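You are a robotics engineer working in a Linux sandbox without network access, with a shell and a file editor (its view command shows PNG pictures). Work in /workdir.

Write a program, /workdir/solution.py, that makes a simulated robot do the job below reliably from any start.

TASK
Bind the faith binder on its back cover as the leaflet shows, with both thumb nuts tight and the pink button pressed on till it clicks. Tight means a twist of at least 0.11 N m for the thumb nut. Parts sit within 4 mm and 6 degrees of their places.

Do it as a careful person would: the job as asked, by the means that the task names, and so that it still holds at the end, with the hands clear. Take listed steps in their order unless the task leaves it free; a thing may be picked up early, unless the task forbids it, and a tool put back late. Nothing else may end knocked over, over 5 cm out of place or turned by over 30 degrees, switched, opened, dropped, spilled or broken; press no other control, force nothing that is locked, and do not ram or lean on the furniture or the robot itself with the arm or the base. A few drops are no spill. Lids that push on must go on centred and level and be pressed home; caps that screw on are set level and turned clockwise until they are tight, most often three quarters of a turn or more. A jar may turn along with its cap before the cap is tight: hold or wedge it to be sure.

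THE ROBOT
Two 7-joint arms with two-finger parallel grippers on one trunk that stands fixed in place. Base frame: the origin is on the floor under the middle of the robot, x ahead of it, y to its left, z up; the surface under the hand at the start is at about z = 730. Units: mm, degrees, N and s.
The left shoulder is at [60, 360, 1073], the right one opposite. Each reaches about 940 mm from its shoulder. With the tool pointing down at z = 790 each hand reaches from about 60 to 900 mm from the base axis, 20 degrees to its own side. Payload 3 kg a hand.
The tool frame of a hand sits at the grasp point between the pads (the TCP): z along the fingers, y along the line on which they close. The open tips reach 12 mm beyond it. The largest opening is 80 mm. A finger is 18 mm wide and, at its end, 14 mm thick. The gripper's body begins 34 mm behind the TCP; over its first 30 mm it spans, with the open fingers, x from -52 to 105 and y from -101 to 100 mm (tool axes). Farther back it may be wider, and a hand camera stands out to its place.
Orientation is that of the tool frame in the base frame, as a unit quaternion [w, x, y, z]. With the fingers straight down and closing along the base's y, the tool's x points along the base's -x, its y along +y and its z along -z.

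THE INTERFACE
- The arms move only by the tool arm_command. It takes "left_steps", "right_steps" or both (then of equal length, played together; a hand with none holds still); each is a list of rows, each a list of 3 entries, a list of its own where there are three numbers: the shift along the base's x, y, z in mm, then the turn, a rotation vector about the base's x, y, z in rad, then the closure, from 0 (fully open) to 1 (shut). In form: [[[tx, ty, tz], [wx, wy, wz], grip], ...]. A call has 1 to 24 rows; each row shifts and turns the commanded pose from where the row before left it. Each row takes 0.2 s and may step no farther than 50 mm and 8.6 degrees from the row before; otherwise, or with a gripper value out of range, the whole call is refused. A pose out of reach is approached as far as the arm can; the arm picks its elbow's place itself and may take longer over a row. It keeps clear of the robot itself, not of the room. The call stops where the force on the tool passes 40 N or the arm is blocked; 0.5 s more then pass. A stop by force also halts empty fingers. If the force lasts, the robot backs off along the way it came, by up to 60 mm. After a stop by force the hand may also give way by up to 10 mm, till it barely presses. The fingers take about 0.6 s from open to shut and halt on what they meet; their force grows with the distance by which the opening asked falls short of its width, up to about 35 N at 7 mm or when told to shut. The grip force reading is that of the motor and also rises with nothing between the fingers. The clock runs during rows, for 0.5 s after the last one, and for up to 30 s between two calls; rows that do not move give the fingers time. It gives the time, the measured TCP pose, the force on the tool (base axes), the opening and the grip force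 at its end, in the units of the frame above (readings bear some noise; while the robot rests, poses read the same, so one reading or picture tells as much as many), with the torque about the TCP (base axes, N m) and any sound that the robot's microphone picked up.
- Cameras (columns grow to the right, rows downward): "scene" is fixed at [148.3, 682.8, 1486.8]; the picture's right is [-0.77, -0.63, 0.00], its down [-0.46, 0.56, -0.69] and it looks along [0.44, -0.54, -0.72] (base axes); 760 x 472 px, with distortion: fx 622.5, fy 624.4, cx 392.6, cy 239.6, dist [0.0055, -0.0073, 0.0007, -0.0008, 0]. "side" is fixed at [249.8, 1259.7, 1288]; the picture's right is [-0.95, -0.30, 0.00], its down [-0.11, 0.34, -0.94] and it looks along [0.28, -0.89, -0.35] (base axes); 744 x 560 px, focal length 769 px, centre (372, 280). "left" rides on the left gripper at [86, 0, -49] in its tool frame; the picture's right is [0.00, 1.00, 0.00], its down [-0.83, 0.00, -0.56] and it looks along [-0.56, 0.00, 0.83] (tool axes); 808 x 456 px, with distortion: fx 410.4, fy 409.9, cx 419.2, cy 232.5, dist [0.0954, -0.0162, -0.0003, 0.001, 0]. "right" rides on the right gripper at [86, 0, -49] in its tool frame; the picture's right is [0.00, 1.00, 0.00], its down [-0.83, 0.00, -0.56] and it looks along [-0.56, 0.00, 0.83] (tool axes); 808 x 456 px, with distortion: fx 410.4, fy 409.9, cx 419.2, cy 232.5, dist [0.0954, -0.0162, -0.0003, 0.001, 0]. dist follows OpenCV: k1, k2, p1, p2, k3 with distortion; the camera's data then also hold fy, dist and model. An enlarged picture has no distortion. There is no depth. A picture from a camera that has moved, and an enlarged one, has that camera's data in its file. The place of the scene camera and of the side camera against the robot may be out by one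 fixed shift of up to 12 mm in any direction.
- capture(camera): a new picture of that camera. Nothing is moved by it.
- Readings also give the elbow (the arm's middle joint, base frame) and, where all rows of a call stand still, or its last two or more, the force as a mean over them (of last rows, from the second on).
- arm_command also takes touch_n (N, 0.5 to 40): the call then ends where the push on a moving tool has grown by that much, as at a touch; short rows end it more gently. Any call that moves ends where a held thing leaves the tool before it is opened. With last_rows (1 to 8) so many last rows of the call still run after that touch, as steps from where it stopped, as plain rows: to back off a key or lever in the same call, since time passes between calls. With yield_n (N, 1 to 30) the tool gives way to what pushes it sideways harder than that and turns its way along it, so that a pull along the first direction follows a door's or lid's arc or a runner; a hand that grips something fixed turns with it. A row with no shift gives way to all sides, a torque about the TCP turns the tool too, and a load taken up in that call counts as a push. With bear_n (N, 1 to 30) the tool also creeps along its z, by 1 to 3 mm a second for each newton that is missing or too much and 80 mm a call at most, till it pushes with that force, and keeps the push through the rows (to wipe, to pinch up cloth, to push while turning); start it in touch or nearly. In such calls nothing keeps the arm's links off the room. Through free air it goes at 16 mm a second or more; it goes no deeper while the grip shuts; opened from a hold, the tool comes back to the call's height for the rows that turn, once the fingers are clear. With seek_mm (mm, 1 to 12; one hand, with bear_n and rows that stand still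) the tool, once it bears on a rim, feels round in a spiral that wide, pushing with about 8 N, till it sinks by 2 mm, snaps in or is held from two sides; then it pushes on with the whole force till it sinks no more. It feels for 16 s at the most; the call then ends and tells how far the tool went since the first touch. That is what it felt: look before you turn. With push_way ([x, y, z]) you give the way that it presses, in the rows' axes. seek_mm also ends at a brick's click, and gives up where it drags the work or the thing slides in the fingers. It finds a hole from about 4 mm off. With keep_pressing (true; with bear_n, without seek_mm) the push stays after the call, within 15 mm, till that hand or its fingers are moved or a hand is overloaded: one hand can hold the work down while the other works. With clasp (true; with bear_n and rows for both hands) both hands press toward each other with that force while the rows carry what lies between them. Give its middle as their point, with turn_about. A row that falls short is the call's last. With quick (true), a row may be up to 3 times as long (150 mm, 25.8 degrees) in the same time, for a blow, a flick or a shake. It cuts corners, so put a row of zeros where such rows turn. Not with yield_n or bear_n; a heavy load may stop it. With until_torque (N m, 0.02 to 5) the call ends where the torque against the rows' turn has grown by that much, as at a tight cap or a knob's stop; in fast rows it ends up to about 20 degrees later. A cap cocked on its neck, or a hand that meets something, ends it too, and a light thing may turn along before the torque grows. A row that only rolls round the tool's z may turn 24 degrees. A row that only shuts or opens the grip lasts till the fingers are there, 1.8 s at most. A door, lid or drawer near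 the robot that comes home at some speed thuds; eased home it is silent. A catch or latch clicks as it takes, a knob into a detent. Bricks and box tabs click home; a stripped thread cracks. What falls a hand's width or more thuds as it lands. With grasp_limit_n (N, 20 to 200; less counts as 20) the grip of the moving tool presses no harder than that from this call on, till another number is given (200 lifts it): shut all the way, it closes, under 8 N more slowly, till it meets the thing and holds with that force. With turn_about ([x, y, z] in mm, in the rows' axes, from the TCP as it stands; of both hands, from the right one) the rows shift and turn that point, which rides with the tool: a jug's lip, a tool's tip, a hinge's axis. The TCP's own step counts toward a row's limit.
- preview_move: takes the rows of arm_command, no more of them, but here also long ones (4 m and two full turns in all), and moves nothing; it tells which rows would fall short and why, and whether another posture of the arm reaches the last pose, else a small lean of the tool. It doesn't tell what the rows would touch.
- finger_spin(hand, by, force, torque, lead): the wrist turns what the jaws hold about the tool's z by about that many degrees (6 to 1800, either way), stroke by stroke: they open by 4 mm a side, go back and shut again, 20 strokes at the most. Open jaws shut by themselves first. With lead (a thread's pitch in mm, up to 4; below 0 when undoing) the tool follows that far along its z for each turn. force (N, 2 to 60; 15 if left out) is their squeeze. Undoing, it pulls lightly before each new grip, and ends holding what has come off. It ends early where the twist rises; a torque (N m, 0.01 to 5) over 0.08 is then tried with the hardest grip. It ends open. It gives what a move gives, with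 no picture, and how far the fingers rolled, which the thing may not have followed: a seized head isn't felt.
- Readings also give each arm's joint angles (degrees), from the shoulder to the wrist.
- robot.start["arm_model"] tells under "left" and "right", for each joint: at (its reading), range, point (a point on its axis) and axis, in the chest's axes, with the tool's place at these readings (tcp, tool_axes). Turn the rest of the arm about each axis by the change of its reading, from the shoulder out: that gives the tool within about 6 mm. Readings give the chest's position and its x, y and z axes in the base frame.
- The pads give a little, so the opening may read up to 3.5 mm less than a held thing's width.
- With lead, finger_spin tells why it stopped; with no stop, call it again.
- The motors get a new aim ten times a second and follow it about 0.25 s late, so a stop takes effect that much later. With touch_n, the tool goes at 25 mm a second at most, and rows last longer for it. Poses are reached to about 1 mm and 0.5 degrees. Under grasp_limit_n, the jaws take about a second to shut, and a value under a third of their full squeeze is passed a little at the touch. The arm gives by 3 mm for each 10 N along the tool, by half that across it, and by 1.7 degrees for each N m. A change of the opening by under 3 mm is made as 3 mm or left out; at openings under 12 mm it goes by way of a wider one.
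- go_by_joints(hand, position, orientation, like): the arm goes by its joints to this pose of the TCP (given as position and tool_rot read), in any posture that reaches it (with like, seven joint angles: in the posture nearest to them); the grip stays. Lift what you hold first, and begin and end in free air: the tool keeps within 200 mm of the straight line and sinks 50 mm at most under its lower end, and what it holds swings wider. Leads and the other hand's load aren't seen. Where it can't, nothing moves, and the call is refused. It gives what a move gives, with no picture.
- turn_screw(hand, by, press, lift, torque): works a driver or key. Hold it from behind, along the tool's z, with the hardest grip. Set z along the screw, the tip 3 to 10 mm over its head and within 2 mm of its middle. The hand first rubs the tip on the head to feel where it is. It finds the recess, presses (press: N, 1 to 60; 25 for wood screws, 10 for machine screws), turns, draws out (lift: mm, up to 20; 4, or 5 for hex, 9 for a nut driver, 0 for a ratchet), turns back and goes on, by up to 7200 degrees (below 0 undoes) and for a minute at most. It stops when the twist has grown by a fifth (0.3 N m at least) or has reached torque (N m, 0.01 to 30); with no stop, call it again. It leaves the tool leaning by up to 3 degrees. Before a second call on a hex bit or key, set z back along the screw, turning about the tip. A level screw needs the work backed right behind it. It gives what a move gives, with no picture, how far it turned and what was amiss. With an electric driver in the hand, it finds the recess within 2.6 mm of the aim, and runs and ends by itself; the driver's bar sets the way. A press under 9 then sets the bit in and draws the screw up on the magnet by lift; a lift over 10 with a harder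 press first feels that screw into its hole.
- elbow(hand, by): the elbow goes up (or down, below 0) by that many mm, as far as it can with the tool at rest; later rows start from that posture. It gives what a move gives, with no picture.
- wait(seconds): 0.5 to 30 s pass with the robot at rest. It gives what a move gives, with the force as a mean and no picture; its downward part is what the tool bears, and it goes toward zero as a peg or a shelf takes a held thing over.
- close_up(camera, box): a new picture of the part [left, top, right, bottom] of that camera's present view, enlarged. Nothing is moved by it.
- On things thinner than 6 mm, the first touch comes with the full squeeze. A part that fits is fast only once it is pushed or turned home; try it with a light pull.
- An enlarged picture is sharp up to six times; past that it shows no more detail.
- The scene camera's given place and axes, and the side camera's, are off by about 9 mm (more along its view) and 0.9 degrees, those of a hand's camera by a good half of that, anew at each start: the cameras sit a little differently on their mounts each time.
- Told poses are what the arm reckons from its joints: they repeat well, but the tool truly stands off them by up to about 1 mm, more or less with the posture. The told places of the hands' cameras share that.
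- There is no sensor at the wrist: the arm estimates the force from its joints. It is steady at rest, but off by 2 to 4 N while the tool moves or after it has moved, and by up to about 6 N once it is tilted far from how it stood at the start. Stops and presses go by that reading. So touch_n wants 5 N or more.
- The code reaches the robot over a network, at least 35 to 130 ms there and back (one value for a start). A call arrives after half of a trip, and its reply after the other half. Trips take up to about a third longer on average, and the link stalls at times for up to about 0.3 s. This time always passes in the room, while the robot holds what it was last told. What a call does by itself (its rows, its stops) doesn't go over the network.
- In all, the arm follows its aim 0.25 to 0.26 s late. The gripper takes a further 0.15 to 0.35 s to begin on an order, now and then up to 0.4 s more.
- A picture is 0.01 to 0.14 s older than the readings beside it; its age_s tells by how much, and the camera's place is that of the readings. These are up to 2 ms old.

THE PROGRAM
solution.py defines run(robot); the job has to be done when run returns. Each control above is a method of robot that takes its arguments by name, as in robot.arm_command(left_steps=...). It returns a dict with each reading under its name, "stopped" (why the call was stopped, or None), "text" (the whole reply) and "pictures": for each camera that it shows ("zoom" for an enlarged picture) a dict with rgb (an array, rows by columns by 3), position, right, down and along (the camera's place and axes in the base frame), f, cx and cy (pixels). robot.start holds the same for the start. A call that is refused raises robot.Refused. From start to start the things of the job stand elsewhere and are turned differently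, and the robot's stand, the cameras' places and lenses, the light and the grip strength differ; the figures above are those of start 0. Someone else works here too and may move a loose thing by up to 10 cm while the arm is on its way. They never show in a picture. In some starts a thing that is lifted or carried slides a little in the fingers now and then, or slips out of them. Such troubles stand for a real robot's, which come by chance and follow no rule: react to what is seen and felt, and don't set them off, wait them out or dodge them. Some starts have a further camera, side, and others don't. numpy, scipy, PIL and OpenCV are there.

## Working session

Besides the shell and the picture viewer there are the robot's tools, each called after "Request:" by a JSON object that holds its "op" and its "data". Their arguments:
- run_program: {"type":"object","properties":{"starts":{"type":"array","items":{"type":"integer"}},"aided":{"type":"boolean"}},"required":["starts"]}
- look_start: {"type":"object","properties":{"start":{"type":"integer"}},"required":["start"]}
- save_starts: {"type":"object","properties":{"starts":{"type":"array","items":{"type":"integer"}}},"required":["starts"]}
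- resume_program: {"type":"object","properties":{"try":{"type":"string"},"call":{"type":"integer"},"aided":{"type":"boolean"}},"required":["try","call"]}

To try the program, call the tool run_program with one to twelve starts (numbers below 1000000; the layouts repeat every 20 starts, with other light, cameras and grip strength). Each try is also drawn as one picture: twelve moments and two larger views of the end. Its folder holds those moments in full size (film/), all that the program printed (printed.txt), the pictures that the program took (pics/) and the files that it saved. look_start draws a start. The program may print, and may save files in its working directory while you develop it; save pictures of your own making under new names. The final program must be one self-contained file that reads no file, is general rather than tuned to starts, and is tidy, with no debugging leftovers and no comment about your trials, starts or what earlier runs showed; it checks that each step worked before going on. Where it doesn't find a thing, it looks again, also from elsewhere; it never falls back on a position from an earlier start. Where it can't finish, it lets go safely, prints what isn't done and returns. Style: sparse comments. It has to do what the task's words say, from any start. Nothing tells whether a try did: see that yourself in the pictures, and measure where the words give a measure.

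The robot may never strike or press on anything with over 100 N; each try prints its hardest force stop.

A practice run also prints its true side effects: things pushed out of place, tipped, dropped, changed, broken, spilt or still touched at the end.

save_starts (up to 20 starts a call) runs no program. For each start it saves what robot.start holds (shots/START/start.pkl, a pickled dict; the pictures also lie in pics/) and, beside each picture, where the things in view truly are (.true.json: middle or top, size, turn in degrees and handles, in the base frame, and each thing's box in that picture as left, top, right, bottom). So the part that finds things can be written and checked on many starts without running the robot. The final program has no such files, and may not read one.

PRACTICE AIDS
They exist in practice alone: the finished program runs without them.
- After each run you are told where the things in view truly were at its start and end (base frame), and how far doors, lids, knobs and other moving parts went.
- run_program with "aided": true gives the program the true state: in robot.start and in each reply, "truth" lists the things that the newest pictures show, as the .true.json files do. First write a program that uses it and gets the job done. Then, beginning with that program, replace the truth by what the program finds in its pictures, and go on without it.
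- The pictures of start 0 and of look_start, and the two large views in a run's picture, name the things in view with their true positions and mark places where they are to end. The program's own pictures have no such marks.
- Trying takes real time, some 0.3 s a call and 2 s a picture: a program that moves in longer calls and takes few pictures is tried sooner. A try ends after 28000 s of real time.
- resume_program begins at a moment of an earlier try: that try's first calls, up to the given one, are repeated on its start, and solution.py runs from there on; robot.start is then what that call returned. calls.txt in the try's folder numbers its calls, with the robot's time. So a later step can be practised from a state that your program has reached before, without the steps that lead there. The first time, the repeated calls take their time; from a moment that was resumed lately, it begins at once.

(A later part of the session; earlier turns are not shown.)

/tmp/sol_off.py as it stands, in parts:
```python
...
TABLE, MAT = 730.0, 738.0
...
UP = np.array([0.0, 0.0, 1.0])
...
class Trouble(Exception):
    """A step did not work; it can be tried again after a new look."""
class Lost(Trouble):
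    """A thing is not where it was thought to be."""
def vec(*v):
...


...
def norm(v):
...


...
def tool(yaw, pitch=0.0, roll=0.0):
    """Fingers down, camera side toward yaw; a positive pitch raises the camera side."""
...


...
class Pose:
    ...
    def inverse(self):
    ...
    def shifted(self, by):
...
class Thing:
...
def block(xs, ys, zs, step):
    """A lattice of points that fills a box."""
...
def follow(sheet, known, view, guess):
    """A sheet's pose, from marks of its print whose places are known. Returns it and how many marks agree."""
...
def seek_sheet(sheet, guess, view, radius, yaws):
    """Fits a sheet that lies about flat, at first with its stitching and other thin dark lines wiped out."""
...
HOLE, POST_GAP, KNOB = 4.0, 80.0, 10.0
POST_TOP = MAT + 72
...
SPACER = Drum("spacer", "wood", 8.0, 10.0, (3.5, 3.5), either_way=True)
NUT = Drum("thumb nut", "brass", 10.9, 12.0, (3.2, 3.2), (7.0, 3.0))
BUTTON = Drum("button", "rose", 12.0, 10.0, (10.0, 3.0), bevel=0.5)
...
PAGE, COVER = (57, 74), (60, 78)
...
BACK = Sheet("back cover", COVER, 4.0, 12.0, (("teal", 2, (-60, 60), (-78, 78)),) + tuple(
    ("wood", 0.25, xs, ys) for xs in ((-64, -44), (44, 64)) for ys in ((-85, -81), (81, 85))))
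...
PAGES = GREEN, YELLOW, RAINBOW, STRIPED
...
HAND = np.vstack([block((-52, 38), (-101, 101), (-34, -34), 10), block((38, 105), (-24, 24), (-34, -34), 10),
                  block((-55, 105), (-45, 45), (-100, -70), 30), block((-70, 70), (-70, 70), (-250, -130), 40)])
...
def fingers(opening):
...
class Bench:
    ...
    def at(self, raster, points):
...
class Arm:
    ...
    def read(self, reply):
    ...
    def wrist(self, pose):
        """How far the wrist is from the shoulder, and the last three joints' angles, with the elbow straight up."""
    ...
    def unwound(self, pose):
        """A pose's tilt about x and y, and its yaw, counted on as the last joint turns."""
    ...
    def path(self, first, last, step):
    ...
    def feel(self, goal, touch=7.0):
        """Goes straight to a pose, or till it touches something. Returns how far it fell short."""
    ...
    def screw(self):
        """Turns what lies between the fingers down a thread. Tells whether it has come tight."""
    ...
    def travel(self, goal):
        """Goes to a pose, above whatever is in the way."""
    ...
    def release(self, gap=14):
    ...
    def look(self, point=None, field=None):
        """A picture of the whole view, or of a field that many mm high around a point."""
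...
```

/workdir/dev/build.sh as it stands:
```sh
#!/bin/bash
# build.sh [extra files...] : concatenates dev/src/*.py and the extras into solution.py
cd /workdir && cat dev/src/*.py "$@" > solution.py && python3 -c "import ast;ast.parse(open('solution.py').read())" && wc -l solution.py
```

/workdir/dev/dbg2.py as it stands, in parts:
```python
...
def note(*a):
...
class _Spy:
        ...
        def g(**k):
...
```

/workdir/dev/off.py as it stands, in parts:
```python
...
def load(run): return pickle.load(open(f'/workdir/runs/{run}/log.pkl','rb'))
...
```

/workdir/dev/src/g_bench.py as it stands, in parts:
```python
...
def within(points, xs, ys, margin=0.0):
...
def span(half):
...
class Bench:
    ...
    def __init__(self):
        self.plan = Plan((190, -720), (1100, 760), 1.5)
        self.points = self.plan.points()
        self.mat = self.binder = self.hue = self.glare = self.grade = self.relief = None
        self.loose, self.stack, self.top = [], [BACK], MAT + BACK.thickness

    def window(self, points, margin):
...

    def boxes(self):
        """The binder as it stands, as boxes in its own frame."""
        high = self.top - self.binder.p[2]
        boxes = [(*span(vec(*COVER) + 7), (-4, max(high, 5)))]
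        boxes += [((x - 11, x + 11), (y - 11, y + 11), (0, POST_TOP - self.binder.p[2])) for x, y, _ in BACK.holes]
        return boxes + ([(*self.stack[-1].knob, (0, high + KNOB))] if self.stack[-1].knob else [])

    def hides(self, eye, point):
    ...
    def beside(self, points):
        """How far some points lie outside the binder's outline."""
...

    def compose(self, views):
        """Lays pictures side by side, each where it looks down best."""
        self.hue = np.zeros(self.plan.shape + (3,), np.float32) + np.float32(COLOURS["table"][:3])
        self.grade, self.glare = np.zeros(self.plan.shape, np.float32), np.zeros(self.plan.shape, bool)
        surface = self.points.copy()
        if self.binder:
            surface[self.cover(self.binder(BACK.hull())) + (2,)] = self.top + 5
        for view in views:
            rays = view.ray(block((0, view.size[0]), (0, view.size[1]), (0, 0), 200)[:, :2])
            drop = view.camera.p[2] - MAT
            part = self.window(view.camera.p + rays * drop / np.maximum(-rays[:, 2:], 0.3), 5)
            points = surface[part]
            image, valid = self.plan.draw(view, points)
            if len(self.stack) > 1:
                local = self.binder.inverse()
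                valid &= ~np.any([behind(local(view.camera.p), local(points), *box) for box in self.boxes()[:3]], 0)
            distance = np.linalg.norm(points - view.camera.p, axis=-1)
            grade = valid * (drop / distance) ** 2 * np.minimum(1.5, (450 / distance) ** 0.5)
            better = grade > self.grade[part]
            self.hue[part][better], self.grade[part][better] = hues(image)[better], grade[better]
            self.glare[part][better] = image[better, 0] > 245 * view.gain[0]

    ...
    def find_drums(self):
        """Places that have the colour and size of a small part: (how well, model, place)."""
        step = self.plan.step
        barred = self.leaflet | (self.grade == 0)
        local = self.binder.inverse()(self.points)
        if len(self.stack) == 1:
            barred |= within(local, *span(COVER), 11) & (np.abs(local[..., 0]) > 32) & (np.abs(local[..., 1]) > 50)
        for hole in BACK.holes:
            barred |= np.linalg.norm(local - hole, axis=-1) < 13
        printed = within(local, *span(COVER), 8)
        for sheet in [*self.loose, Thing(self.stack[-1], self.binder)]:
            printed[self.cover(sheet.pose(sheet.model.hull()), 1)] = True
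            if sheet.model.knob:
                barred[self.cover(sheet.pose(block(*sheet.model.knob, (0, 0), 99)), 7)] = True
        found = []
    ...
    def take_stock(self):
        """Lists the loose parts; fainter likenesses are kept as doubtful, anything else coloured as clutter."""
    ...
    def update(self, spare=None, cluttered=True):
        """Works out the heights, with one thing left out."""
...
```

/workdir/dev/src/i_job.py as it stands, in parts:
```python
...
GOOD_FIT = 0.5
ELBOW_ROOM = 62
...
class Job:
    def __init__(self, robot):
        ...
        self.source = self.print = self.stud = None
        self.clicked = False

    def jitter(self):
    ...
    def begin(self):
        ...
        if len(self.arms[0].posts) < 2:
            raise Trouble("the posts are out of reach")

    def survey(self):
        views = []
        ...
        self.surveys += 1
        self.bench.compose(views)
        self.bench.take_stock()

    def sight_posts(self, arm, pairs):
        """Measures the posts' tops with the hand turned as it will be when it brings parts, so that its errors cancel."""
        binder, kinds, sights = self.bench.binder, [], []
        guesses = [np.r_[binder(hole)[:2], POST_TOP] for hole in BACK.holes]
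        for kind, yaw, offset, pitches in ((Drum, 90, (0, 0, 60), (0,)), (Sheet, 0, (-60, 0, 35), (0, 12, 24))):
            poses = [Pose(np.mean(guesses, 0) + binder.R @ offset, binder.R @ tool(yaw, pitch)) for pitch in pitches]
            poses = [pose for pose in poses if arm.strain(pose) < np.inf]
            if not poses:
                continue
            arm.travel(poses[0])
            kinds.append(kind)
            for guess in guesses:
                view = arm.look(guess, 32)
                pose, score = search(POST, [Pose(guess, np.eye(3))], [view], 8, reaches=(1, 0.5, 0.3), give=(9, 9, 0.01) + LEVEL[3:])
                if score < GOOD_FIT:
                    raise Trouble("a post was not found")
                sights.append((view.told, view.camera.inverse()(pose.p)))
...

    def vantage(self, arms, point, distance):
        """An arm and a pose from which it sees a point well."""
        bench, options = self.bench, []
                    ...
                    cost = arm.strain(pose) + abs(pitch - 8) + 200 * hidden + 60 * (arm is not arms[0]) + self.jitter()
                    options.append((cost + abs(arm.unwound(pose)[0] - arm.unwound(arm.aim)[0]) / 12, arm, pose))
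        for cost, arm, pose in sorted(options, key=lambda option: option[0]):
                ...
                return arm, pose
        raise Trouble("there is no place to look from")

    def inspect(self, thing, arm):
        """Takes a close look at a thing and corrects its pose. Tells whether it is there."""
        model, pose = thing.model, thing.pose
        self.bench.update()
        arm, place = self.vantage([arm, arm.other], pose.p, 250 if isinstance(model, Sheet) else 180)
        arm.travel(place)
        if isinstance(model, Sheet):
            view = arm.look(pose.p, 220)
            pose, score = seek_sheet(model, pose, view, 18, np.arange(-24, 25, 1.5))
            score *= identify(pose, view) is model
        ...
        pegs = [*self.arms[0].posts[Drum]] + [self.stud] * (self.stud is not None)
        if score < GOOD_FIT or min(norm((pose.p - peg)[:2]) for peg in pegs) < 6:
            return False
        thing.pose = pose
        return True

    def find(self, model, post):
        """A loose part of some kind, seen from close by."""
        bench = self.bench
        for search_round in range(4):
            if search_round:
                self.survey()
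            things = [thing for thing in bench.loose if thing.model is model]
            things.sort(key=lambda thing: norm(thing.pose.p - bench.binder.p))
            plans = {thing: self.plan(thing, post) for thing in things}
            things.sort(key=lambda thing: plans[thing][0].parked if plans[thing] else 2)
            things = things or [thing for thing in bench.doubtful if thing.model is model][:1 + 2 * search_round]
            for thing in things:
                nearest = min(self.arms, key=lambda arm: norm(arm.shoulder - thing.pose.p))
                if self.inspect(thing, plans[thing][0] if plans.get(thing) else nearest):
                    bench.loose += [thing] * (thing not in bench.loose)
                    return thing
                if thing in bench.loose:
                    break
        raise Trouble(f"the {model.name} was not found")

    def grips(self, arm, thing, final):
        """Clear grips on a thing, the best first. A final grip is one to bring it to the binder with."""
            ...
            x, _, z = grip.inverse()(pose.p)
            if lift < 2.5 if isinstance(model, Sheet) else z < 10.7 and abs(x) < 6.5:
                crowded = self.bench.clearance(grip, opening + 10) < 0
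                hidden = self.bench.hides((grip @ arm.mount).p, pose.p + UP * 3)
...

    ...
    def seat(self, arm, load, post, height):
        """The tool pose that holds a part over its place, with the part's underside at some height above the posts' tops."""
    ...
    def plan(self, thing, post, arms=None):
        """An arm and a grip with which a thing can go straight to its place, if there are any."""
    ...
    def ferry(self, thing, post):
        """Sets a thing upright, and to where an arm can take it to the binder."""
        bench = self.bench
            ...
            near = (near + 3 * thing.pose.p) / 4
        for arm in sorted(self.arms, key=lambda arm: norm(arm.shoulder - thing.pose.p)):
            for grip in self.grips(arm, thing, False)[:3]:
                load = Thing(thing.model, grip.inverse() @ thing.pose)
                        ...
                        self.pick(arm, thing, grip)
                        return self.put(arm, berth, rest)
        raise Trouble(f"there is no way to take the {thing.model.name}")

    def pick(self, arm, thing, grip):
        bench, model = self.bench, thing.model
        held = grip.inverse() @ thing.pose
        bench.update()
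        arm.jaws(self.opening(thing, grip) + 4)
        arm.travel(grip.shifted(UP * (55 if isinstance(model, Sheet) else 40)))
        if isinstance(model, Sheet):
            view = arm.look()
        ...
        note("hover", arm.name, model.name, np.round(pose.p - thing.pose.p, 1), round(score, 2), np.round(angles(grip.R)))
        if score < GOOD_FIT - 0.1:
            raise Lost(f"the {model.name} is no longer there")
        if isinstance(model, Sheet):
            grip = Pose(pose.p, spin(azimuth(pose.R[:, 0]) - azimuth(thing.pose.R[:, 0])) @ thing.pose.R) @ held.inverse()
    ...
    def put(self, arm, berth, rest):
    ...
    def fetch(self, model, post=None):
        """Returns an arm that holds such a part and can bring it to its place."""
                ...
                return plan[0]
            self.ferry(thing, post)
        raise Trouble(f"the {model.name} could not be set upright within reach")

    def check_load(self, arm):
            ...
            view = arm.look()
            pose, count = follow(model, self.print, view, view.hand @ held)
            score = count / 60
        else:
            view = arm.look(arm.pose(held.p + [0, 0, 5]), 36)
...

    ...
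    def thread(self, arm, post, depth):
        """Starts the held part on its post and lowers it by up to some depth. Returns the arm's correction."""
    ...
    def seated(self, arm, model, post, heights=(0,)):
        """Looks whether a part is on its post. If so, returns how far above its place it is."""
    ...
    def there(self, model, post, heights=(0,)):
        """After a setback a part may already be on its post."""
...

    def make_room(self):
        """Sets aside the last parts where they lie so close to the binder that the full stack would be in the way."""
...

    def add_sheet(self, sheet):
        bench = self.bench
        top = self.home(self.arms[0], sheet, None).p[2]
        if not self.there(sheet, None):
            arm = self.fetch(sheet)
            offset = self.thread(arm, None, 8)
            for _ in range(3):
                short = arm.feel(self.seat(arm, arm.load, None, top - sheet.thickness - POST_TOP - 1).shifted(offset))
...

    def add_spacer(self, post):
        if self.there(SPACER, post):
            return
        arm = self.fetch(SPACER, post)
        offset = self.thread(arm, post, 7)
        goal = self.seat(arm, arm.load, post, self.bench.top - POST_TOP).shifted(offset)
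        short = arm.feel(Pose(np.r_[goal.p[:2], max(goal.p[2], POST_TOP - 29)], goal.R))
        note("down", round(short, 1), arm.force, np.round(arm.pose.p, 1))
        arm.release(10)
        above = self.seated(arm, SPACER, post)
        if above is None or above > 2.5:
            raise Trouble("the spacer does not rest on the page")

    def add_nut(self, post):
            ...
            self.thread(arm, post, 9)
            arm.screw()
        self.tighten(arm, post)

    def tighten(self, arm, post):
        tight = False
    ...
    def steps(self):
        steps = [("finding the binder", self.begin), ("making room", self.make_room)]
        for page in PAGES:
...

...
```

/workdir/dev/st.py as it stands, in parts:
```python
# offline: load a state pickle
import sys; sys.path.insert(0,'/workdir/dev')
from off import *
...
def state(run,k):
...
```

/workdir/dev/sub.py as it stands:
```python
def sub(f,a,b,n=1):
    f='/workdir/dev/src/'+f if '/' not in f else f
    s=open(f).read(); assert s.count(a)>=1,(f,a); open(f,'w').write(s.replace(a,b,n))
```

```bash
cd /workdir; cat > /tmp/e.py <<'EOF'
import sys; sys.path.insert(0,'/workdir/dev')
from sub import sub
# binder boxes
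sub('g_bench.py','''    def boxes(self):
        """The binder as it stands, as boxes in its own frame."""
        high = self.top - self.binder.p[2]
        boxes = [(*span(vec(*COVER) + 7), (-4, max(high, 5)))]
        boxes += [((x - 11, x + 11), (y - 11, y + 11), (0, POST_TOP - self.binder.p[2])) for x, y, _ in BACK.holes]
        return boxes + ([(*self.stack[-1].knob, (0, high + KNOB))] if self.stack[-1].knob else [])
''','''    def boxes(self, margin=2):
        """The stack, the posts, the jig and the top ornament, as boxes in the binder's frame."""
        high = self.top - self.binder.p[2]
        boxes = [(*span(vec(*COVER) + margin), (-4, high))]
        boxes += [((x - 11, x + 11), (y - 11, y + 11), (0, POST_TOP - self.binder.p[2])) for x, y, _ in BACK.holes]
        boxes += [(*span(vec(*COVER) + 9), (-4, -1))]
        return boxes + ([(*self.stack[-1].knob, (0, high + KNOB))] if self.stack[-1].knob else [])
''')
sub('g_bench.py','for box in self.boxes()[:3]]','for box in self.boxes(7)[:3]]')
sub('g_bench.py','''        self.loose, self.stack, self.top = [], [BACK], MAT + BACK.thickness
''','''        self.loose, self.doubtful, self.stack, self.top = [], [], [BACK], MAT + BACK.thickness
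''')
sub('g_bench.py','''        if len(self.stack) == 1:
            barred |= within(local, *span(COVER), 11) & (np.abs(local[..., 0]) > 32) & (np.abs(local[..., 1]) > 50)
''','''        jig = within(local, *span(COVER), 11) & (np.abs(local[..., 0]) > 32) & (np.abs(local[..., 1]) > 50)
        barred |= jig & ~within(local, *span(COVER), -6)
''')
sub('g_bench.py','''    def compose(self, views):''','''    def under(self, thing):
        """The sheet that a small part lies on, loose or on top of the stack, if any."""
        for sheet in [*self.loose, Thing(self.stack[-1], self.binder)]:
            if isinstance(sheet.model, Sheet) and within(sheet.pose.inverse()(thing.pose.p), *span(sheet.model.half), 3):
                return sheet.model
        return None

    def compose(self, views):''')
# job
sub('i_job.py','''        self.clicked = False
''','''        self.wanted, self.shunned, self.clicked = {SPACER: 2 * len(PAGES), NUT: 2, BUTTON: 1}, [], False
''')
sub('i_job.py','''            raise Trouble("the posts are out of reach")
''','''            raise Trouble("the posts are out of reach")
        self.count_parts()
''')
sub('i_job.py','''        self.bench.compose(views)
        self.bench.take_stock()
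''','''        self.bench.compose(views)
        self.bench.take_stock()
        self.count_parts()

    def misgivings(self, thing):
        """How often something has come to nothing at a thing's place."""
        return sum(norm((thing.pose.p - place)[:2]) < 10 for place in self.shunned)

    def count_parts(self):
        """Looks closely at doubtful places while small parts are missing."""
        bench = self.bench
        for model, count in self.wanted.items():
            for thing in sorted((thing for thing in bench.doubtful if thing.model is model), key=self.misgivings)[:3]:
                known = [other for other in bench.loose if other.model is model]
                if sum(not self.misgivings(other) for other in known) >= count:
                    break
                if self.inspect(thing) and all(norm(thing.pose.p - other.pose.p) > 9 for other in known):
                    bench.loose.append(thing)
''')
sub('i_job.py','''    def vantage(self, arms, point, distance):
        """An arm and a pose from which it sees a point well."""''','''    def vantage(self, arms, point, distance):
        """An arm and a pose from which it sees a point well, if there are any."""''')
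sub('i_job.py','''abs(arm.unwound(pose)[0] - arm.unwound(arm.aim)[0]) / 12''','''abs(arm.unwound(pose)[2] - arm.unwound(arm.aim)[2]) / 12''')
sub('i_job.py','''        raise Trouble("there is no place to look from")

    def inspect(self, thing, arm):
        """Takes a close look at a thing and corrects its pose. Tells whether it is there."""
        model, pose = thing.model, thing.pose
        self.bench.update()
        arm, place = self.vantage([arm, arm.other], pose.p, 250 if isinstance(model, Sheet) else 180)
        arm.travel(place)
        if isinstance(model, Sheet):
            view = arm.look(pose.p, 220)
''','''        return None, None

    def nearest(self, thing):
        return sorted(self.arms, key=lambda arm: norm(arm.shoulder - thing.pose.p))

    def inspect(self, thing, arm=None):
        """Takes a close look at a thing and corrects its pose. Tells whether it is there."""
        model, pose = thing.model, thing.pose
        self.bench.update()
        arm, place = self.vantage([arm, arm.other] if arm else self.nearest(thing), pose.p, 250 if isinstance(model, Sheet) else 180)
        if not arm:
            self.shunned.append(pose.p)
            return False
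        arm.travel(place)
        if isinstance(model, Sheet):
            view = arm.look(pose.p, 220)
''')
sub('i_job.py','''        if score < GOOD_FIT or min(norm((pose.p - peg)[:2]) for peg in pegs) < 6:
            return False
''','''        if score < GOOD_FIT + 0.05 or min(norm((pose.p - peg)[:2]) for peg in pegs) < 6:
            self.shunned.append(thing.pose.p)
            return False
''')
s=open('/workdir/dev/src/i_job.py').read()
a=s.index('    def find(self, model, post):'); b=s.index('    def grips(')
s=s[:a]+'''    def find(self, model, post):
        """A loose part of some kind, seen from close by. Those beside the binder go first, while the stack is low."""
        bench = self.bench

        def rank(thing):
            distance = bench.beside(thing.pose.p)
            return self.misgivings(thing), distance > ELBOW_ROOM, plans[thing][0].parked if plans[thing] else 2, distance

        for again in range(4):
            if again:
                self.survey()
            plans = {thing: self.plan(thing, post) for thing in bench.loose if thing.model is model}
            thing = min(plans, key=rank, default=None)
            if thing and self.inspect(thing, plans[thing] and plans[thing][0]):
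                return thing
        raise Trouble(f"the {model.name} was not found")

'''+s[b:]
a=s.index('    def make_room(self):'); b=s.index('    def add_sheet(')
s=s[:a]+'''    def make_room(self, sheet):
        """Sets aside the small parts that lie on a sheet or on the stack, or that the full stack would block."""
        bench = self.bench
        for thing in [thing for thing in bench.loose if isinstance(thing.model, Drum) and self.misgivings(thing) < 3]:
            blocked = thing.model is not SPACER and bench.beside(thing.pose.p) < ELBOW_ROOM
            if thing in bench.loose and (blocked or bench.under(thing) in (sheet, bench.stack[-1])):
                if self.inspect(thing):
                    self.ferry(thing, 0) or self.clear_around(thing) and self.ferry(thing, 0)

'''+s[b:]
open('/workdir/dev/src/i_job.py','w').write(s)
sub('i_job.py','''            if lift < 2.5 if isinstance(model, Sheet) else z < 10.7 and abs(x) < 6.5:
''','''            if lift < 2.5 if isinstance(model, Sheet) else z < (10.7 if final else 13.2) and abs(x) < 6.5:
                cost += 100 * (isinstance(model, Drum) and z > 10.7)
''')
sub('i_job.py','''        """Sets a thing upright, and to where an arm can take it to the binder."""''','''        """Sets a thing upright, and to where an arm can take it to the binder. Tells whether there was a way."""''')
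sub('i_job.py','''        for arm in sorted(self.arms, key=lambda arm: norm(arm.shoulder - thing.pose.p)):
            for grip''','''        for arm in self.nearest(thing):
            for grip''')
sub('i_job.py','''                        return self.put(arm, berth, rest)
        raise Trouble(f"there is no way to take the {thing.model.name}")
''','''                        self.put(arm, berth, rest)
                        return True
        return False

    def clear_around(self, thing):
        """Sets aside one of the small parts next to a thing. Tells whether there was one to take."""
        self.shunned.append(thing.pose.p)
        gaps = {other: norm(other.pose.p - thing.pose.p) for other in self.bench.loose if isinstance(other.model, Drum)}
        return any(0 < gaps[other] < 65 and self.inspect(other) and self.ferry(other, 0) for other in sorted(gaps, key=gaps.get))
''')
sub('i_job.py','''            self.ferry(thing, post)
        raise Trouble(f"the {model.name} could not be set upright within reach")''','''            self.ferry(thing, post) or self.clear_around(thing)
        raise Trouble(f"there is no way to take the {model.name}")''')
sub('i_job.py','''        if score < GOOD_FIT - 0.1:
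            raise Lost(f"the {model.name} is no longer there")
        if isinstance(model, Sheet):''','''        if score < GOOD_FIT + 0.1 * isinstance(model, Sheet):
            raise Lost(f"the {model.name} is no longer there")
        if isinstance(model, Sheet):''')
sub('i_job.py','''            pose, count = follow(model, self.print, view, view.hand @ held)
            score = count / 60
''','''            pose, count = follow(model, self.print, view, view.hand @ held)
            pose, score = (pose, 1.0) if count > 35 else seek_sheet(model, view.hand @ held, view, 8, (-3, -1.5, 0, 1.5, 3))
''')
sub('i_job.py','''        if not self.there(sheet, None):
            arm = self.fetch(sheet)
''','''        if not self.there(sheet, None):
            self.make_room(sheet)
            arm = self.fetch(sheet)
''')
sub('i_job.py','''        if self.there(SPACER, post):
            return
        arm = self.fetch(SPACER, post)
        offset = self.thread(arm, post, 7)
        goal = self.seat(arm, arm.load, post, self.bench.top - POST_TOP).shifted(offset)
        short = arm.feel(Pose(np.r_[goal.p[:2], max(goal.p[2], POST_TOP - 29)], goal.R))
        note("down", round(short, 1), arm.force, np.round(arm.pose.p, 1))
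        arm.release(10)
        above = self.seated(arm, SPACER, post)
        if above is None or above > 2.5:
            raise Trouble("the spacer does not rest on the page")
''','''        if not self.there(SPACER, post):
            arm = self.fetch(SPACER, post)
            offset = self.thread(arm, post, 7)
            goal = self.seat(arm, arm.load, post, self.bench.top - POST_TOP).shifted(offset)
            short = arm.feel(Pose(np.r_[goal.p[:2], max(goal.p[2], POST_TOP - 29)], goal.R))
            note("down", round(short, 1), arm.force, np.round(arm.pose.p, 1))
            arm.release(10)
            above = self.seated(arm, SPACER, post)
            if above is None or above > 2.5:
                raise Trouble("the spacer does not rest on the page")
        self.wanted[SPACER] -= 1
''')
sub('i_job.py','''            arm.screw()
        self.tighten(arm, post)
''','''            arm.screw()
        self.tighten(arm, post)
        self.wanted[NUT] -= 1
''')
sub('i_job.py','''        steps = [("finding the binder", self.begin), ("making room", self.make_room)]''','''        steps = [("finding the binder", self.begin)]''')
EOF
python3 /tmp/e.py; grep -n "unwound(pose)" dev/src/i_job.py
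cat > /tmp/t.py <<'EOF'
import sys; sys.path.insert(0,'/workdir/dev')
from st import *
import time
job=state('024_start45',15); b=job.bench; job.shunned=[]; job.wanted={}; job.setbacks=0
print([(t.model.name,t.pose.p) for t in b.loose], b.binder.p, b.top)
b.loose=[]
for model in (NUT,SPACER):
  for name,d in (('+y',vec(0,1,0)),('-y',vec(0,-1,0)),('-x',vec(-1,0,0)),('+x',vec(1,0,0))):
    out=[]
    for gap in (12,16,20,30,45):
      for along in (-35,0):
        p=b.binder.p+d*(gap+(78 if d[1] else 60))+np.cross(UP,d)*along; p[2]=MAT+model.height/2
        t=Thing(model,Pose(p,np.eye(3))); b.loose=[t]; b.update(spare=t)
        out.append(f"{gap}:{[len(job.grips(a,t,False)) for a in job.arms]}")
    print(model.name,name,*out,flush=True)
EOF
time python3 /tmp/t.py
```

```text
122:                    options.append((cost + abs(arm.unwound(pose)[2] - arm.unwound(arm.aim)[2]) / 12, arm, pose))
[('button', array([446.5,  -9. , 735. ]))] [635.43  80.05 742.  ] 798.0
thumb nut +y 12:[9, 0] 12:[0, 0] 16:[11, 0] 16:[0, 0] 20:[15, 0] 20:[0, 0] 30:[31, 0] 30:[4, 0] 45:[62, 0] 45:[43, 0]
thumb nut -y 12:[20, 12] 12:[13, 10] 16:[23, 17] 16:[13, 12] 20:[26, 19] 20:[16, 18] 30:[38, 34] 30:[26, 36] 45:[52, 54] 45:[34, 47]
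thumb nut -x 12:[0, 0] 12:[0, 0] 16:[0, 0] 16:[0, 0] 20:[0, 0] 20:[0, 0] 30:[0, 0] 30:[0, 0] 45:[2, 17] 45:[0, 8]
thumb nut +x 12:[0, 0] 12:[0, 0] 16:[0, 0] 16:[0, 0] 20:[0, 0] 20:[0, 0] 30:[0, 0] 30:[0, 0] 45:[0, 0] 45:[0, 0]
spacer +y 12:[7, 0] 12:[0, 0] 16:[9, 0] 16:[0, 0] 20:[10, 0] 20:[0, 0] 30:[19, 0] 30:[2, 0] 45:[49, 0] 45:[36, 0]
spacer -y 12:[13, 6] 12:[9, 7] 16:[16, 10] 16:[11, 10] 20:[20, 15] 20:[9, 11] 30:[25, 20] 30:[19, 25] 45:[39, 43] 45:[25, 36]
spacer -x 12:[0, 0] 12:[0, 0] 16:[0, 0] 16:[0, 0] 20:[0, 0] 20:[0, 0] 30:[0, 0] 30:[0, 0] 45:[1, 12] 45:[0, 6]
spacer +x 12:[0, 0] 12:[0, 0] 16:[0, 0] 16:[0, 0] 20:[0, 0] 20:[0, 0] 30:[0, 0] 30:[0, 0] 45:[0, 0] 45:[0, 0]
real	0m46.200s
user	0m45.068s
sys	0m0.095s
```

```bash
cd /workdir; cat > /tmp/t.py <<'EOF'
import sys; sys.path.insert(0,'/workdir/dev')
from st import *
job=state('024_start45',15); b=job.bench; job.shunned=[]; job.wanted={}; job.setbacks=0
model=NUT
for d,gap,yaws in ((vec(-1,0,0),20,(0,180)),(vec(0,1,0),20,(-90,90))):
  p=b.binder.p+d*(gap+(78 if d[1] else 60)); p[2]=MAT+model.height/2
  t=Thing(model,Pose(p,np.eye(3))); b.loose=[t]; b.update(spare=t)
  for yaw in yaws:
    for pitch in (-22,-12,12,24,34,45):
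        R=tool(yaw,pitch); g=Pose(p-R@[0,0,8],R)
        cl=[np.min(g(pts)[:,2]-b.at(h,g(pts))) for pts,h in ((fingers(32),b.relief.near),(HAND,b.relief.wide))]
        print(d,yaw,pitch,np.round(cl,1),[np.round(a.wrist(g)).tolist() for a in job.arms])
EOF
python3 /tmp/t.py; python3 -c "
import pickle;d=pickle.load(open('/workdir/shots/0/start.pkl','rb'));print(d['arm_model']['left']['range'])"
```

```text
[-1.  0.  0.] 0 -22 [-61.1 -64.4] [[567.0, 11.0, 54.0, -161.0], [650.0, 15.0, 64.0, -151.0]]
[-1.  0.  0.] 0 -12 [-59.8 -44.7] [[532.0, 9.0, 40.0, -159.0], [619.0, 10.0, 50.0, -147.0]]
[-1.  0.  0.] 0 12 [-57.9 -17. ] [[473.0, 33.0, 10.0, -121.0], [562.0, 21.0, 22.0, -119.0]]
[-1.  0.  0.] 0 24 [-58.9  -8.3] [[494.0, 89.0, 10.0, -69.0], [558.0, 56.0, 19.0, -87.0]]
[-1.  0.  0.] 0 34 [-59.   -9.1] [[473.0, 58.0, -28.0, -195.0], [561.0, 81.0, 22.0, -63.0]]
[-1.  0.  0.] 0 45 [-61.1  -1.1] [[466.0, 47.0, -43.0, -183.0], [619.0, 89.0, -37.0, 141.0]]
[-1.  0.  0.] 180 -22 [-58.8 -11.3] [[490.0, 81.0, 9.0, 103.0], [557.0, 50.0, 18.0, 87.0]]
[-1.  0.  0.] 180 -12 [-57.9 -18.3] [[473.0, 33.0, 10.0, 59.0], [562.0, 21.0, 22.0, 61.0]]
[-1.  0.  0.] 180 12 [-59.8 -35.7] [[532.0, 9.0, 40.0, 21.0], [619.0, 10.0, 50.0, 33.0]]
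[-1.  0.  0.] 180 24 [-61.3 -46.8] [[575.0, 13.0, 57.0, 17.0], [657.0, 16.0, 67.0, 29.0]]
[-1.  0.  0.] 180 34 [-62.4 -58.3] [[611.0, 14.0, 71.0, 17.0], [689.0, 19.0, 83.0, 29.0]]
[-1.  0.  0.] 180 45 [-63.2 -71.1] [[651.0, 16.0, 87.0, 17.0], [724.0, 24.0, 106.0, 33.0]]
[0. 1. 0.] -90 -22 [-26.1 -64.4] [[563.0, 29.0, 45.0, 135.0], [669.0, 29.0, 35.0, -71.0]]
[0. 1. 0.] -90 -12 [-24.8 -44.7] [[544.0, 19.0, 36.0, 125.0], [684.0, 13.0, 43.0, -57.0]]
[0. 1. 0.] -90 12 [-24.2 -15. ] [[523.0, 27.0, 25.0, 83.0], [740.0, 8.0, 78.0, -43.0]]
[0. 1. 0.] -90 24 [-26.3  -4.4] [[529.0, 50.0, 31.0, 61.0], [774.0, 16.0, 88.0, -39.0]]
[0. 1. 0.] -90 34 [-27.3   6.1] [[536.0, 63.0, 38.0, 47.0], [803.0, 22.0, 96.0, -39.0]]
[0. 1. 0.] -90 45 [-28.2  -1.1] [[541.0, 71.0, 47.0, 39.0], [836.0, 27.0, 105.0, -37.0]]
[0. 1. 0.] 90 -22 [-26.1  -7.6] [[529.0, 48.0, 30.0, -117.0], [768.0, 15.0, 87.0, 141.0]]
[0. 1. 0.] 90 -12 [-24.2 -16.2] [[523.0, 27.0, 25.0, -97.0], [740.0, 8.0, 78.0, 137.0]]
[0. 1. 0.] 90 12 [-24.8 -35.7] [[544.0, 19.0, 36.0, -55.0], [684.0, 13.0, 43.0, 123.0]]
[0. 1. 0.] 90 24 [-26.3 -48.8] [[567.0, 31.0, 47.0, -43.0], [668.0, 33.0, 34.0, 105.0]]
[0. 1. 0.] 90 34 [-27.3 -60.3] [[586.0, 37.0, 57.0, -39.0], [662.0, 54.0, 32.0, 87.0]]
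[0. 1. 0.] 90 45 [-28.2 -73.1] [[609.0, 42.0, 69.0, -35.0], [659.0, 74.0, 34.0, 69.0]]
[[-164.0, 164.0], [-99.0, 99.0], [-164.0, 164.0], [6.0, 174.0], [-164.0, 164.0], [-33.0, 179.0], [-209.0, 119.0]]
```

```bash
cd /workdir; cat > /tmp/t.py <<'EOF'
import sys; sys.path.insert(0,'/workdir/dev')
from st import *
job=state('024_start45',15); b=job.bench; job.shunned=[]; job.wanted={}; job.setbacks=0
for model in (NUT,):
  for name,d in (('+y',vec(0,1,0)),('-y',vec(0,-1,0)),('-x',vec(-1,0,0)),('+x',vec(1,0,0))):
    out=[]
    for gap in (12,16,20,25,30,45):
      for along in (-35,0):
        p=b.binder.p+d*(gap+(60 if d[1] else 78))+np.cross(UP,d)*along; p[2]=MAT+model.height/2
        t=Thing(model,Pose(p,np.eye(3))); b.loose=[t]; b.update(spare=t)
        out.append(f"{gap}:{[len(job.grips(a,t,False)) for a in job.arms]}")
    print(model.name,name,*out,flush=True)
EOF
python3 /tmp/t.py
```

```text
thumb nut +y 12:[0, 0] 12:[0, 0] 16:[0, 0] 16:[0, 0] 20:[1, 0] 20:[0, 0] 25:[4, 0] 25:[0, 0] 30:[9, 0] 30:[0, 0] 45:[25, 0] 45:[2, 0]
thumb nut -y 12:[0, 0] 12:[0, 0] 16:[3, 0] 16:[3, 1] 20:[6, 1] 20:[6, 4] 25:[12, 7] 25:[11, 11] 30:[20, 12] 30:[13, 10] 45:[33, 27] 45:[24, 33]
thumb nut -x 12:[0, 0] 12:[0, 0] 16:[0, 1] 16:[0, 1] 20:[0, 5] 20:[0, 5] 25:[1, 13] 25:[0, 8] 30:[2, 21] 30:[0, 10] 45:[2, 46] 45:[8, 27]
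thumb nut +x 12:[0, 0] 12:[0, 0] 16:[0, 0] 16:[0, 0] 20:[0, 0] 20:[0, 0] 25:[0, 0] 25:[0, 0] 30:[0, 0] 30:[0, 0] 45:[0, 0] 45:[0, 0]
```

```bash
cd /workdir; dev/build.sh dev/dbg2.py dev/p3.py; python3 -m pyflakes solution.py 2>/dev/null | head
```

```text
1741 solution.py
```

Request:
{"op": "run_program", "data": {"starts": [50,51,53,54,55,56]}}

```text
start 50: the program ran to its end; ended at 1067 s after 517 calls; force stops 0; side effects: none; picture: runs/025_start50/film.png
truly, at the start (base frame, mm): green album page middle [720.0, -296.0, 744.0], turned 75.0 degrees; wooden spacer middle [554.0, -209.0, 743.0], turned -108.0 degrees; wooden spacer middle [561.0, 224.0, 743.0], turned -70.0 degrees; yellow album page middle [727.0, 250.0, 744.0], turned -90.0 degrees; wooden spacer middle [601.0, -224.0, 743.0], turned -13.0 degrees; wooden spacer middle [511.0, -222.0, 743.0], turned 41.0 degrees; rainbow album page middle [739.0, 442.0, 744.0], turned 51.0 degrees; wooden spacer middle [541.0, -116.0, 743.0], turned -26.0 degrees; wooden spacer middle [410.0, -80.0, 735.0], turned 84.0 degrees; striped album page middle [727.0, -86.0, 744.0], turned -90.0 degrees; wooden spacer middle [422.0, -194.0, 735.0], turned -139.0 degrees; wooden spacer middle [445.0, -100.0, 735.0], turned -74.0 degrees; front cover middle [463.0, 389.0, 743.0], turned -67.0 degrees; thumb nut middle [531.0, 39.0, 744.0], turned 97.0 degrees; thumb nut middle [510.0, 91.0, 744.0], turned -76.0 degrees; pink cover button middle [465.0, 76.0, 735.0], turned -84.0 degrees
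truly, at the end (base frame, mm): green album page middle [636.0, 82.0, 748.0], turned -90.0 degrees; wooden spacer middle [675.0, 128.0, 776.0], turned -119.0 degrees; wooden spacer middle [675.0, 127.0, 750.0], turned -126.0 degrees; yellow album page middle [636.0, 82.0, 761.0], turned -90.0 degrees; wooden spacer middle [595.0, 128.0, 776.0], turned -27.0 degrees; wooden spacer middle [675.0, 129.0, 789.0], turned 26.0 degrees; rainbow album page middle [637.0, 83.0, 774.0], turned -90.0 degrees; wooden spacer middle [595.0, 128.0, 750.0], turned -59.0 degrees; wooden spacer middle [595.0, 128.0, 763.0], turned 40.0 degrees; striped album page middle [637.0, 83.0, 787.0], turned -89.0 degrees; wooden spacer middle [596.0, 128.0, 789.0], turned -178.0 degrees; wooden spacer middle [675.0, 128.0, 763.0], turned -120.0 degrees; front cover middle [637.0, 81.0, 801.0], turned -89.0 degrees; thumb nut middle [675.0, 128.0, 805.0], turned -68.0 degrees; thumb nut middle [595.0, 128.0, 805.0], turned -68.0 degrees; pink cover button middle [597.0, 68.0, 803.0], turned -68.0 degrees
setback: the yellow page was not caught
all done

start 51: the program ran to its end; ended at 1152 s after 565 calls; force stops 0; side effects: none; picture: runs/025_start51/film.png
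truly, at the start (base frame, mm): green album page middle [769.0, -404.0, 744.0], turned 92.0 degrees; wooden spacer middle [547.0, -137.0, 743.0], turned 4.0 degrees; wooden spacer middle [531.0, -14.0, 735.0], turned 51.0 degrees; yellow album page middle [777.0, 150.0, 744.0], turned -90.0 degrees; wooden spacer middle [511.0, -344.0, 735.0], turned 123.0 degrees; wooden spacer middle [511.0, -130.0, 735.0], turned -82.0 degrees; rainbow album page middle [851.0, 321.0, 744.0], turned 155.0 degrees; wooden spacer middle [621.0, -249.0, 743.0], turned 77.0 degrees; wooden spacer middle [575.0, -434.0, 735.0], turned 116.0 degrees; striped album page middle [777.0, -186.0, 744.0], turned -90.0 degrees; wooden spacer middle [408.0, -154.0, 735.0], turned -113.0 degrees; wooden spacer middle [564.0, -181.0, 743.0], turned -102.0 degrees; front cover middle [559.0, 244.0, 745.0], turned -168.0 degrees; thumb nut middle [485.0, -3.0, 736.0], turned -62.0 degrees; thumb nut middle [557.0, -65.0, 744.0], turned -111.0 degrees; pink cover button middle [441.0, -313.0, 735.0], turned -154.0 degrees
truly, at the end (base frame, mm): green album page middle [685.0, -17.0, 748.0], turned -90.0 degrees; wooden spacer middle [645.0, 28.0, 750.0], turned -26.0 degrees; wooden spacer middle [725.0, 27.0, 750.0], turned 58.0 degrees; yellow album page middle [686.0, -18.0, 761.0], turned -90.0 degrees; wooden spacer middle [725.0, 28.0, 789.0], turned 118.0 degrees; wooden spacer middle [645.0, 28.0, 763.0], turned -99.0 degrees; rainbow album page middle [683.0, -18.0, 774.0], turned -91.0 degrees; wooden spacer middle [645.0, 28.0, 776.0], turned 60.0 degrees; wooden spacer middle [645.0, 29.0, 789.0], turned -157.0 degrees; striped album page middle [686.0, -17.0, 787.0], turned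 -90.0 degrees; wooden spacer middle [725.0, 28.0, 776.0], turned -61.0 degrees; wooden spacer middle [725.0, 28.0, 763.0], turned -119.0 degrees; front cover middle [685.0, -19.0, 801.0], turned -90.0 degrees; thumb nut middle [645.0, 29.0, 805.0], turned -23.0 degrees; thumb nut middle [725.0, 28.0, 805.0], turned -68.0 degrees; pink cover button middle [645.0, -30.0, 803.0], turned -154.0 degrees
setback: the rainbow page was not found
all done

start 53: the program ran to its end; ended at 1088 s after 538 calls; force stops 0; side effects: none; picture: runs/025_start53/film.png
truly, at the start (base frame, mm): green album page middle [728.0, -360.0, 744.0], turned -139.0 degrees; wooden spacer middle [507.0, -275.0, 743.0], turned 135.0 degrees; wooden spacer middle [519.0, -18.0, 743.0], turned -89.0 degrees; yellow album page middle [710.0, 152.0, 744.0], turned -180.0 degrees; wooden spacer middle [530.0, -313.0, 743.0], turned 14.0 degrees; wooden spacer middle [394.0, -271.0, 735.0], turned 158.0 degrees; rainbow album page middle [727.0, 300.0, 744.0], turned -90.0 degrees; wooden spacer middle [542.0, -194.0, 743.0], turned -125.0 degrees; wooden spacer middle [487.0, -422.0, 738.0], turned 101.0 degrees; striped album page middle [727.0, -186.0, 744.0], turned -90.0 degrees; wooden spacer middle [459.0, 20.0, 735.0], turned -100.0 degrees; wooden spacer middle [523.0, -394.0, 743.0], turned 21.0 degrees; front cover middle [503.0, 292.0, 745.0], turned 53.0 degrees; thumb nut middle [486.0, -62.0, 738.0], turned 81.0 degrees; thumb nut middle [555.0, -150.0, 744.0], turned -151.0 degrees; pink cover button middle [409.0, -88.0, 735.0], turned 40.0 degrees
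truly, at the end (base frame, mm): green album page middle [634.0, -18.0, 748.0], turned -89.0 degrees; wooden spacer middle [595.0, 28.0, 763.0], turned 120.0 degrees; wooden spacer middle [674.0, 28.0, 750.0], turned -123.0 degrees; yellow album page middle [634.0, -18.0, 761.0], turned -90.0 degrees; wooden spacer middle [675.0, 28.0, 776.0], turned 0.0 degrees; wooden spacer middle [595.0, 27.0, 776.0], turned 142.0 degrees; rainbow album page middle [634.0, -18.0, 774.0], turned -90.0 degrees; wooden spacer middle [675.0, 28.0, 763.0], turned -140.0 degrees; wooden spacer middle [595.0, 27.0, 789.0], turned 75.0 degrees; striped album page middle [634.0, -18.0, 787.0], turned -90.0 degrees; wooden spacer middle [594.0, 27.0, 750.0], turned -41.0 degrees; wooden spacer middle [675.0, 27.0, 789.0], turned 18.0 degrees; front cover middle [634.0, -21.0, 801.0], turned -90.0 degrees; thumb nut middle [595.0, 28.0, 805.0], turned 70.0 degrees; thumb nut middle [675.0, 28.0, 805.0], turned 149.0 degrees; pink cover button middle [594.0, -33.0, 803.0], turned 70.0 degrees
setback: the spacer is no longer there
setback: the yellow page slipped out of the fingers
all done

start 54: the program ran to its end; ended at 917 s after 426 calls; force stops 0; side effects: none; picture: runs/025_start54/film.png
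truly, at the start (base frame, mm): green album page middle [857.0, -343.0, 744.0], turned -98.0 degrees; wooden spacer middle [530.0, 97.0, 735.0], turned -84.0 degrees; wooden spacer middle [506.0, -89.0, 735.0], turned 72.0 degrees; yellow album page middle [777.0, 150.0, 744.0], turned -90.0 degrees; wooden spacer middle [557.0, -169.0, 743.0], turned 47.0 degrees; wooden spacer middle [581.0, -11.0, 743.0], turned -165.0 degrees; rainbow album page middle [750.0, 337.0, 744.0], turned -169.0 degrees; wooden spacer middle [595.0, -215.0, 743.0], turned 140.0 degrees; wooden spacer middle [615.0, -120.0, 743.0], turned -31.0 degrees; striped album page middle [777.0, -186.0, 744.0], turned -90.0 degrees; wooden spacer middle [647.0, -201.0, 743.0], turned -111.0 degrees; wooden spacer middle [560.0, -316.0, 743.0], turned 33.0 degrees; front cover middle [516.0, 265.0, 743.0], turned 48.0 degrees; thumb nut middle [464.0, -81.0, 736.0], turned 23.0 degrees; thumb nut middle [503.0, -34.0, 736.0], turned 159.0 degrees; pink cover button middle [477.0, -193.0, 735.0], turned 178.0 degrees
truly, at the end (base frame, mm): green album page middle [685.0, -17.0, 748.0], turned -90.0 degrees; wooden spacer middle [725.0, 29.0, 763.0], turned -84.0 degrees; wooden spacer middle [645.0, 29.0, 763.0], turned 120.0 degrees; yellow album page middle [686.0, -17.0, 761.0], turned -90.0 degrees; wooden spacer middle [725.0, 30.0, 776.0], turned 92.0 degrees; wooden spacer middle [725.0, 29.0, 750.0], turned 173.0 degrees; rainbow album page middle [686.0, -16.0, 774.0], turned -90.0 degrees; wooden spacer middle [726.0, 30.0, 789.0], turned 121.0 degrees; wooden spacer middle [645.0, 29.0, 750.0], turned -59.0 degrees; striped album page middle [686.0, -16.0, 787.0], turned -90.0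 degrees; wooden spacer middle [646.0, 30.0, 776.0], turned -121.0 degrees; wooden spacer middle [645.0, 30.0, 789.0], turned 34.0 degrees; front cover middle [686.0, -19.0, 801.0], turned -90.0 degrees; thumb nut middle [645.0, 29.0, 805.0], turned 67.0 degrees; thumb nut middle [725.0, 29.0, 805.0], turned 158.0 degrees; pink cover button middle [646.0, -31.0, 803.0], turned 165.0 degrees
all done

start 55: the program ran to its end; ended at 1080 s after 517 calls; force stops 0; side effects: none; picture: runs/025_start55/film.png
truly, at the start (base frame, mm): green album page middle [818.0, -265.0, 744.0], turned -19.0 degrees; wooden spacer middle [501.0, -58.0, 743.0], turned 140.0 degrees; wooden spacer middle [535.0, -257.0, 743.0], turned -153.0 degrees; yellow album page middle [727.0, 250.0, 744.0], turned -90.0 degrees; wooden spacer middle [453.0, -149.0, 735.0], turned -32.0 degrees; wooden spacer middle [609.0, -172.0, 743.0], turned 126.0 degrees; rainbow album page middle [714.0, 437.0, 744.0], turned 83.0 degrees; wooden spacer middle [417.0, -78.0, 735.0], turned 94.0 degrees; wooden spacer middle [486.0, -97.0, 735.0], turned -93.0 degrees; striped album page middle [727.0, -86.0, 744.0], turned -90.0 degrees; wooden spacer middle [542.0, -12.0, 743.0], turned 98.0 degrees; wooden spacer middle [438.0, -8.0, 735.0], turned 76.0 degrees; front cover middle [561.0, 375.0, 745.0], turned 0.0 degrees; thumb nut middle [451.0, 267.0, 736.0], turned -112.0 degrees; thumb nut middle [517.0, 156.0, 744.0], turned -76.0 degrees; pink cover button middle [382.0, -127.0, 735.0], turned -54.0 degrees
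truly, at the end (base frame, mm): green album page middle [635.0, 82.0, 748.0], turned -89.0 degrees; wooden spacer middle [596.0, 128.0, 750.0], turned -180.0 degrees; wooden spacer middle [596.0, 129.0, 789.0], turned 179.0 degrees; yellow album page middle [636.0, 83.0, 761.0], turned -90.0 degrees; wooden spacer middle [676.0, 129.0, 789.0], turned -59.0 degrees; wooden spacer middle [595.0, 129.0, 776.0], turned 121.0 degrees; rainbow album page middle [636.0, 82.0, 774.0], turned -90.0 degrees; wooden spacer middle [676.0, 128.0, 776.0], turned 61.0 degrees; wooden spacer middle [595.0, 128.0, 763.0], turned -95.0 degrees; striped album page middle [636.0, 83.0, 787.0], turned -90.0 degrees; wooden spacer middle [675.0, 127.0, 750.0], turned 174.0 degrees; wooden spacer middle [675.0, 128.0, 763.0], turned 122.0 degrees; front cover middle [635.0, 81.0, 801.0], turned -90.0 degrees; thumb nut middle [595.0, 128.0, 805.0], turned -68.0 degrees; thumb nut middle [675.0, 128.0, 805.0], turned 178.0 degrees; pink cover button middle [595.0, 69.0, 803.0], turned -69.0 degrees
setback: the green page slipped out of the fingers
setback: the striped page is no longer there
all done

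start 56: the program ran to its end; ended at 1069 s after 521 calls; force stops 0; side effects: none; picture: runs/025_start56/film.png
truly, at the start (base frame, mm): green album page middle [754.0, -320.0, 744.0], turned 155.0 degrees; wooden spacer middle [528.0, -83.0, 743.0], turned -54.0 degrees; wooden spacer middle [556.0, -323.0, 743.0], turned -55.0 degrees; yellow album page middle [727.0, 200.0, 744.0], turned -90.0 degrees; wooden spacer middle [591.0, -117.0, 743.0], turned -150.0 degrees; wooden spacer middle [415.0, 17.0, 735.0], turned 25.0 degrees; rainbow album page middle [688.0, 371.0, 744.0], turned 35.0 degrees; wooden spacer middle [502.0, -160.0, 743.0], turned -42.0 degrees; wooden spacer middle [602.0, -381.0, 735.0], turned -39.0 degrees; striped album page middle [727.0, -136.0, 744.0], turned -90.0 degrees; wooden spacer middle [516.0, -354.0, 743.0], turned -180.0 degrees; wooden spacer middle [402.0, 68.0, 735.0], turned -143.0 degrees; front cover middle [472.0, 349.0, 743.0], turned -83.0 degrees; thumb nut middle [523.0, 29.0, 744.0], turned -6.0 degrees; thumb nut middle [577.0, 124.0, 744.0], turned 89.0 degrees; pink cover button middle [444.0, -293.0, 735.0], turned 101.0 degrees
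truly, at the end (base frame, mm): green album page middle [636.0, 33.0, 748.0], turned -89.0 degrees; wooden spacer middle [675.0, 78.0, 750.0], turned -84.0 degrees; wooden spacer middle [595.0, 79.0, 776.0], turned -58.0 degrees; yellow album page middle [636.0, 33.0, 761.0], turned -89.0 degrees; wooden spacer middle [595.0, 78.0, 750.0], turned -178.0 degrees; wooden spacer middle [675.0, 79.0, 763.0], turned 59.0 degrees; rainbow album page middle [636.0, 33.0, 774.0], turned -90.0 degrees; wooden spacer middle [675.0, 79.0, 776.0], turned -61.0 degrees; wooden spacer middle [596.0, 79.0, 789.0], turned 61.0 degrees; striped album page middle [636.0, 33.0, 787.0], turned -89.0 degrees; wooden spacer middle [675.0, 79.0, 789.0], turned 180.0 degrees; wooden spacer middle [595.0, 78.0, 763.0], turned -98.0 degrees; front cover middle [636.0, 32.0, 801.0], turned -90.0 degrees; thumb nut middle [675.0, 79.0, 805.0], turned -56.0 degrees; thumb nut middle [595.0, 79.0, 805.0], turned -15.0 degrees; pink cover button middle [596.0, 20.0, 803.0], turned 101.0 degrees
setback: the rainbow page slipped out of the fingers
all done
```

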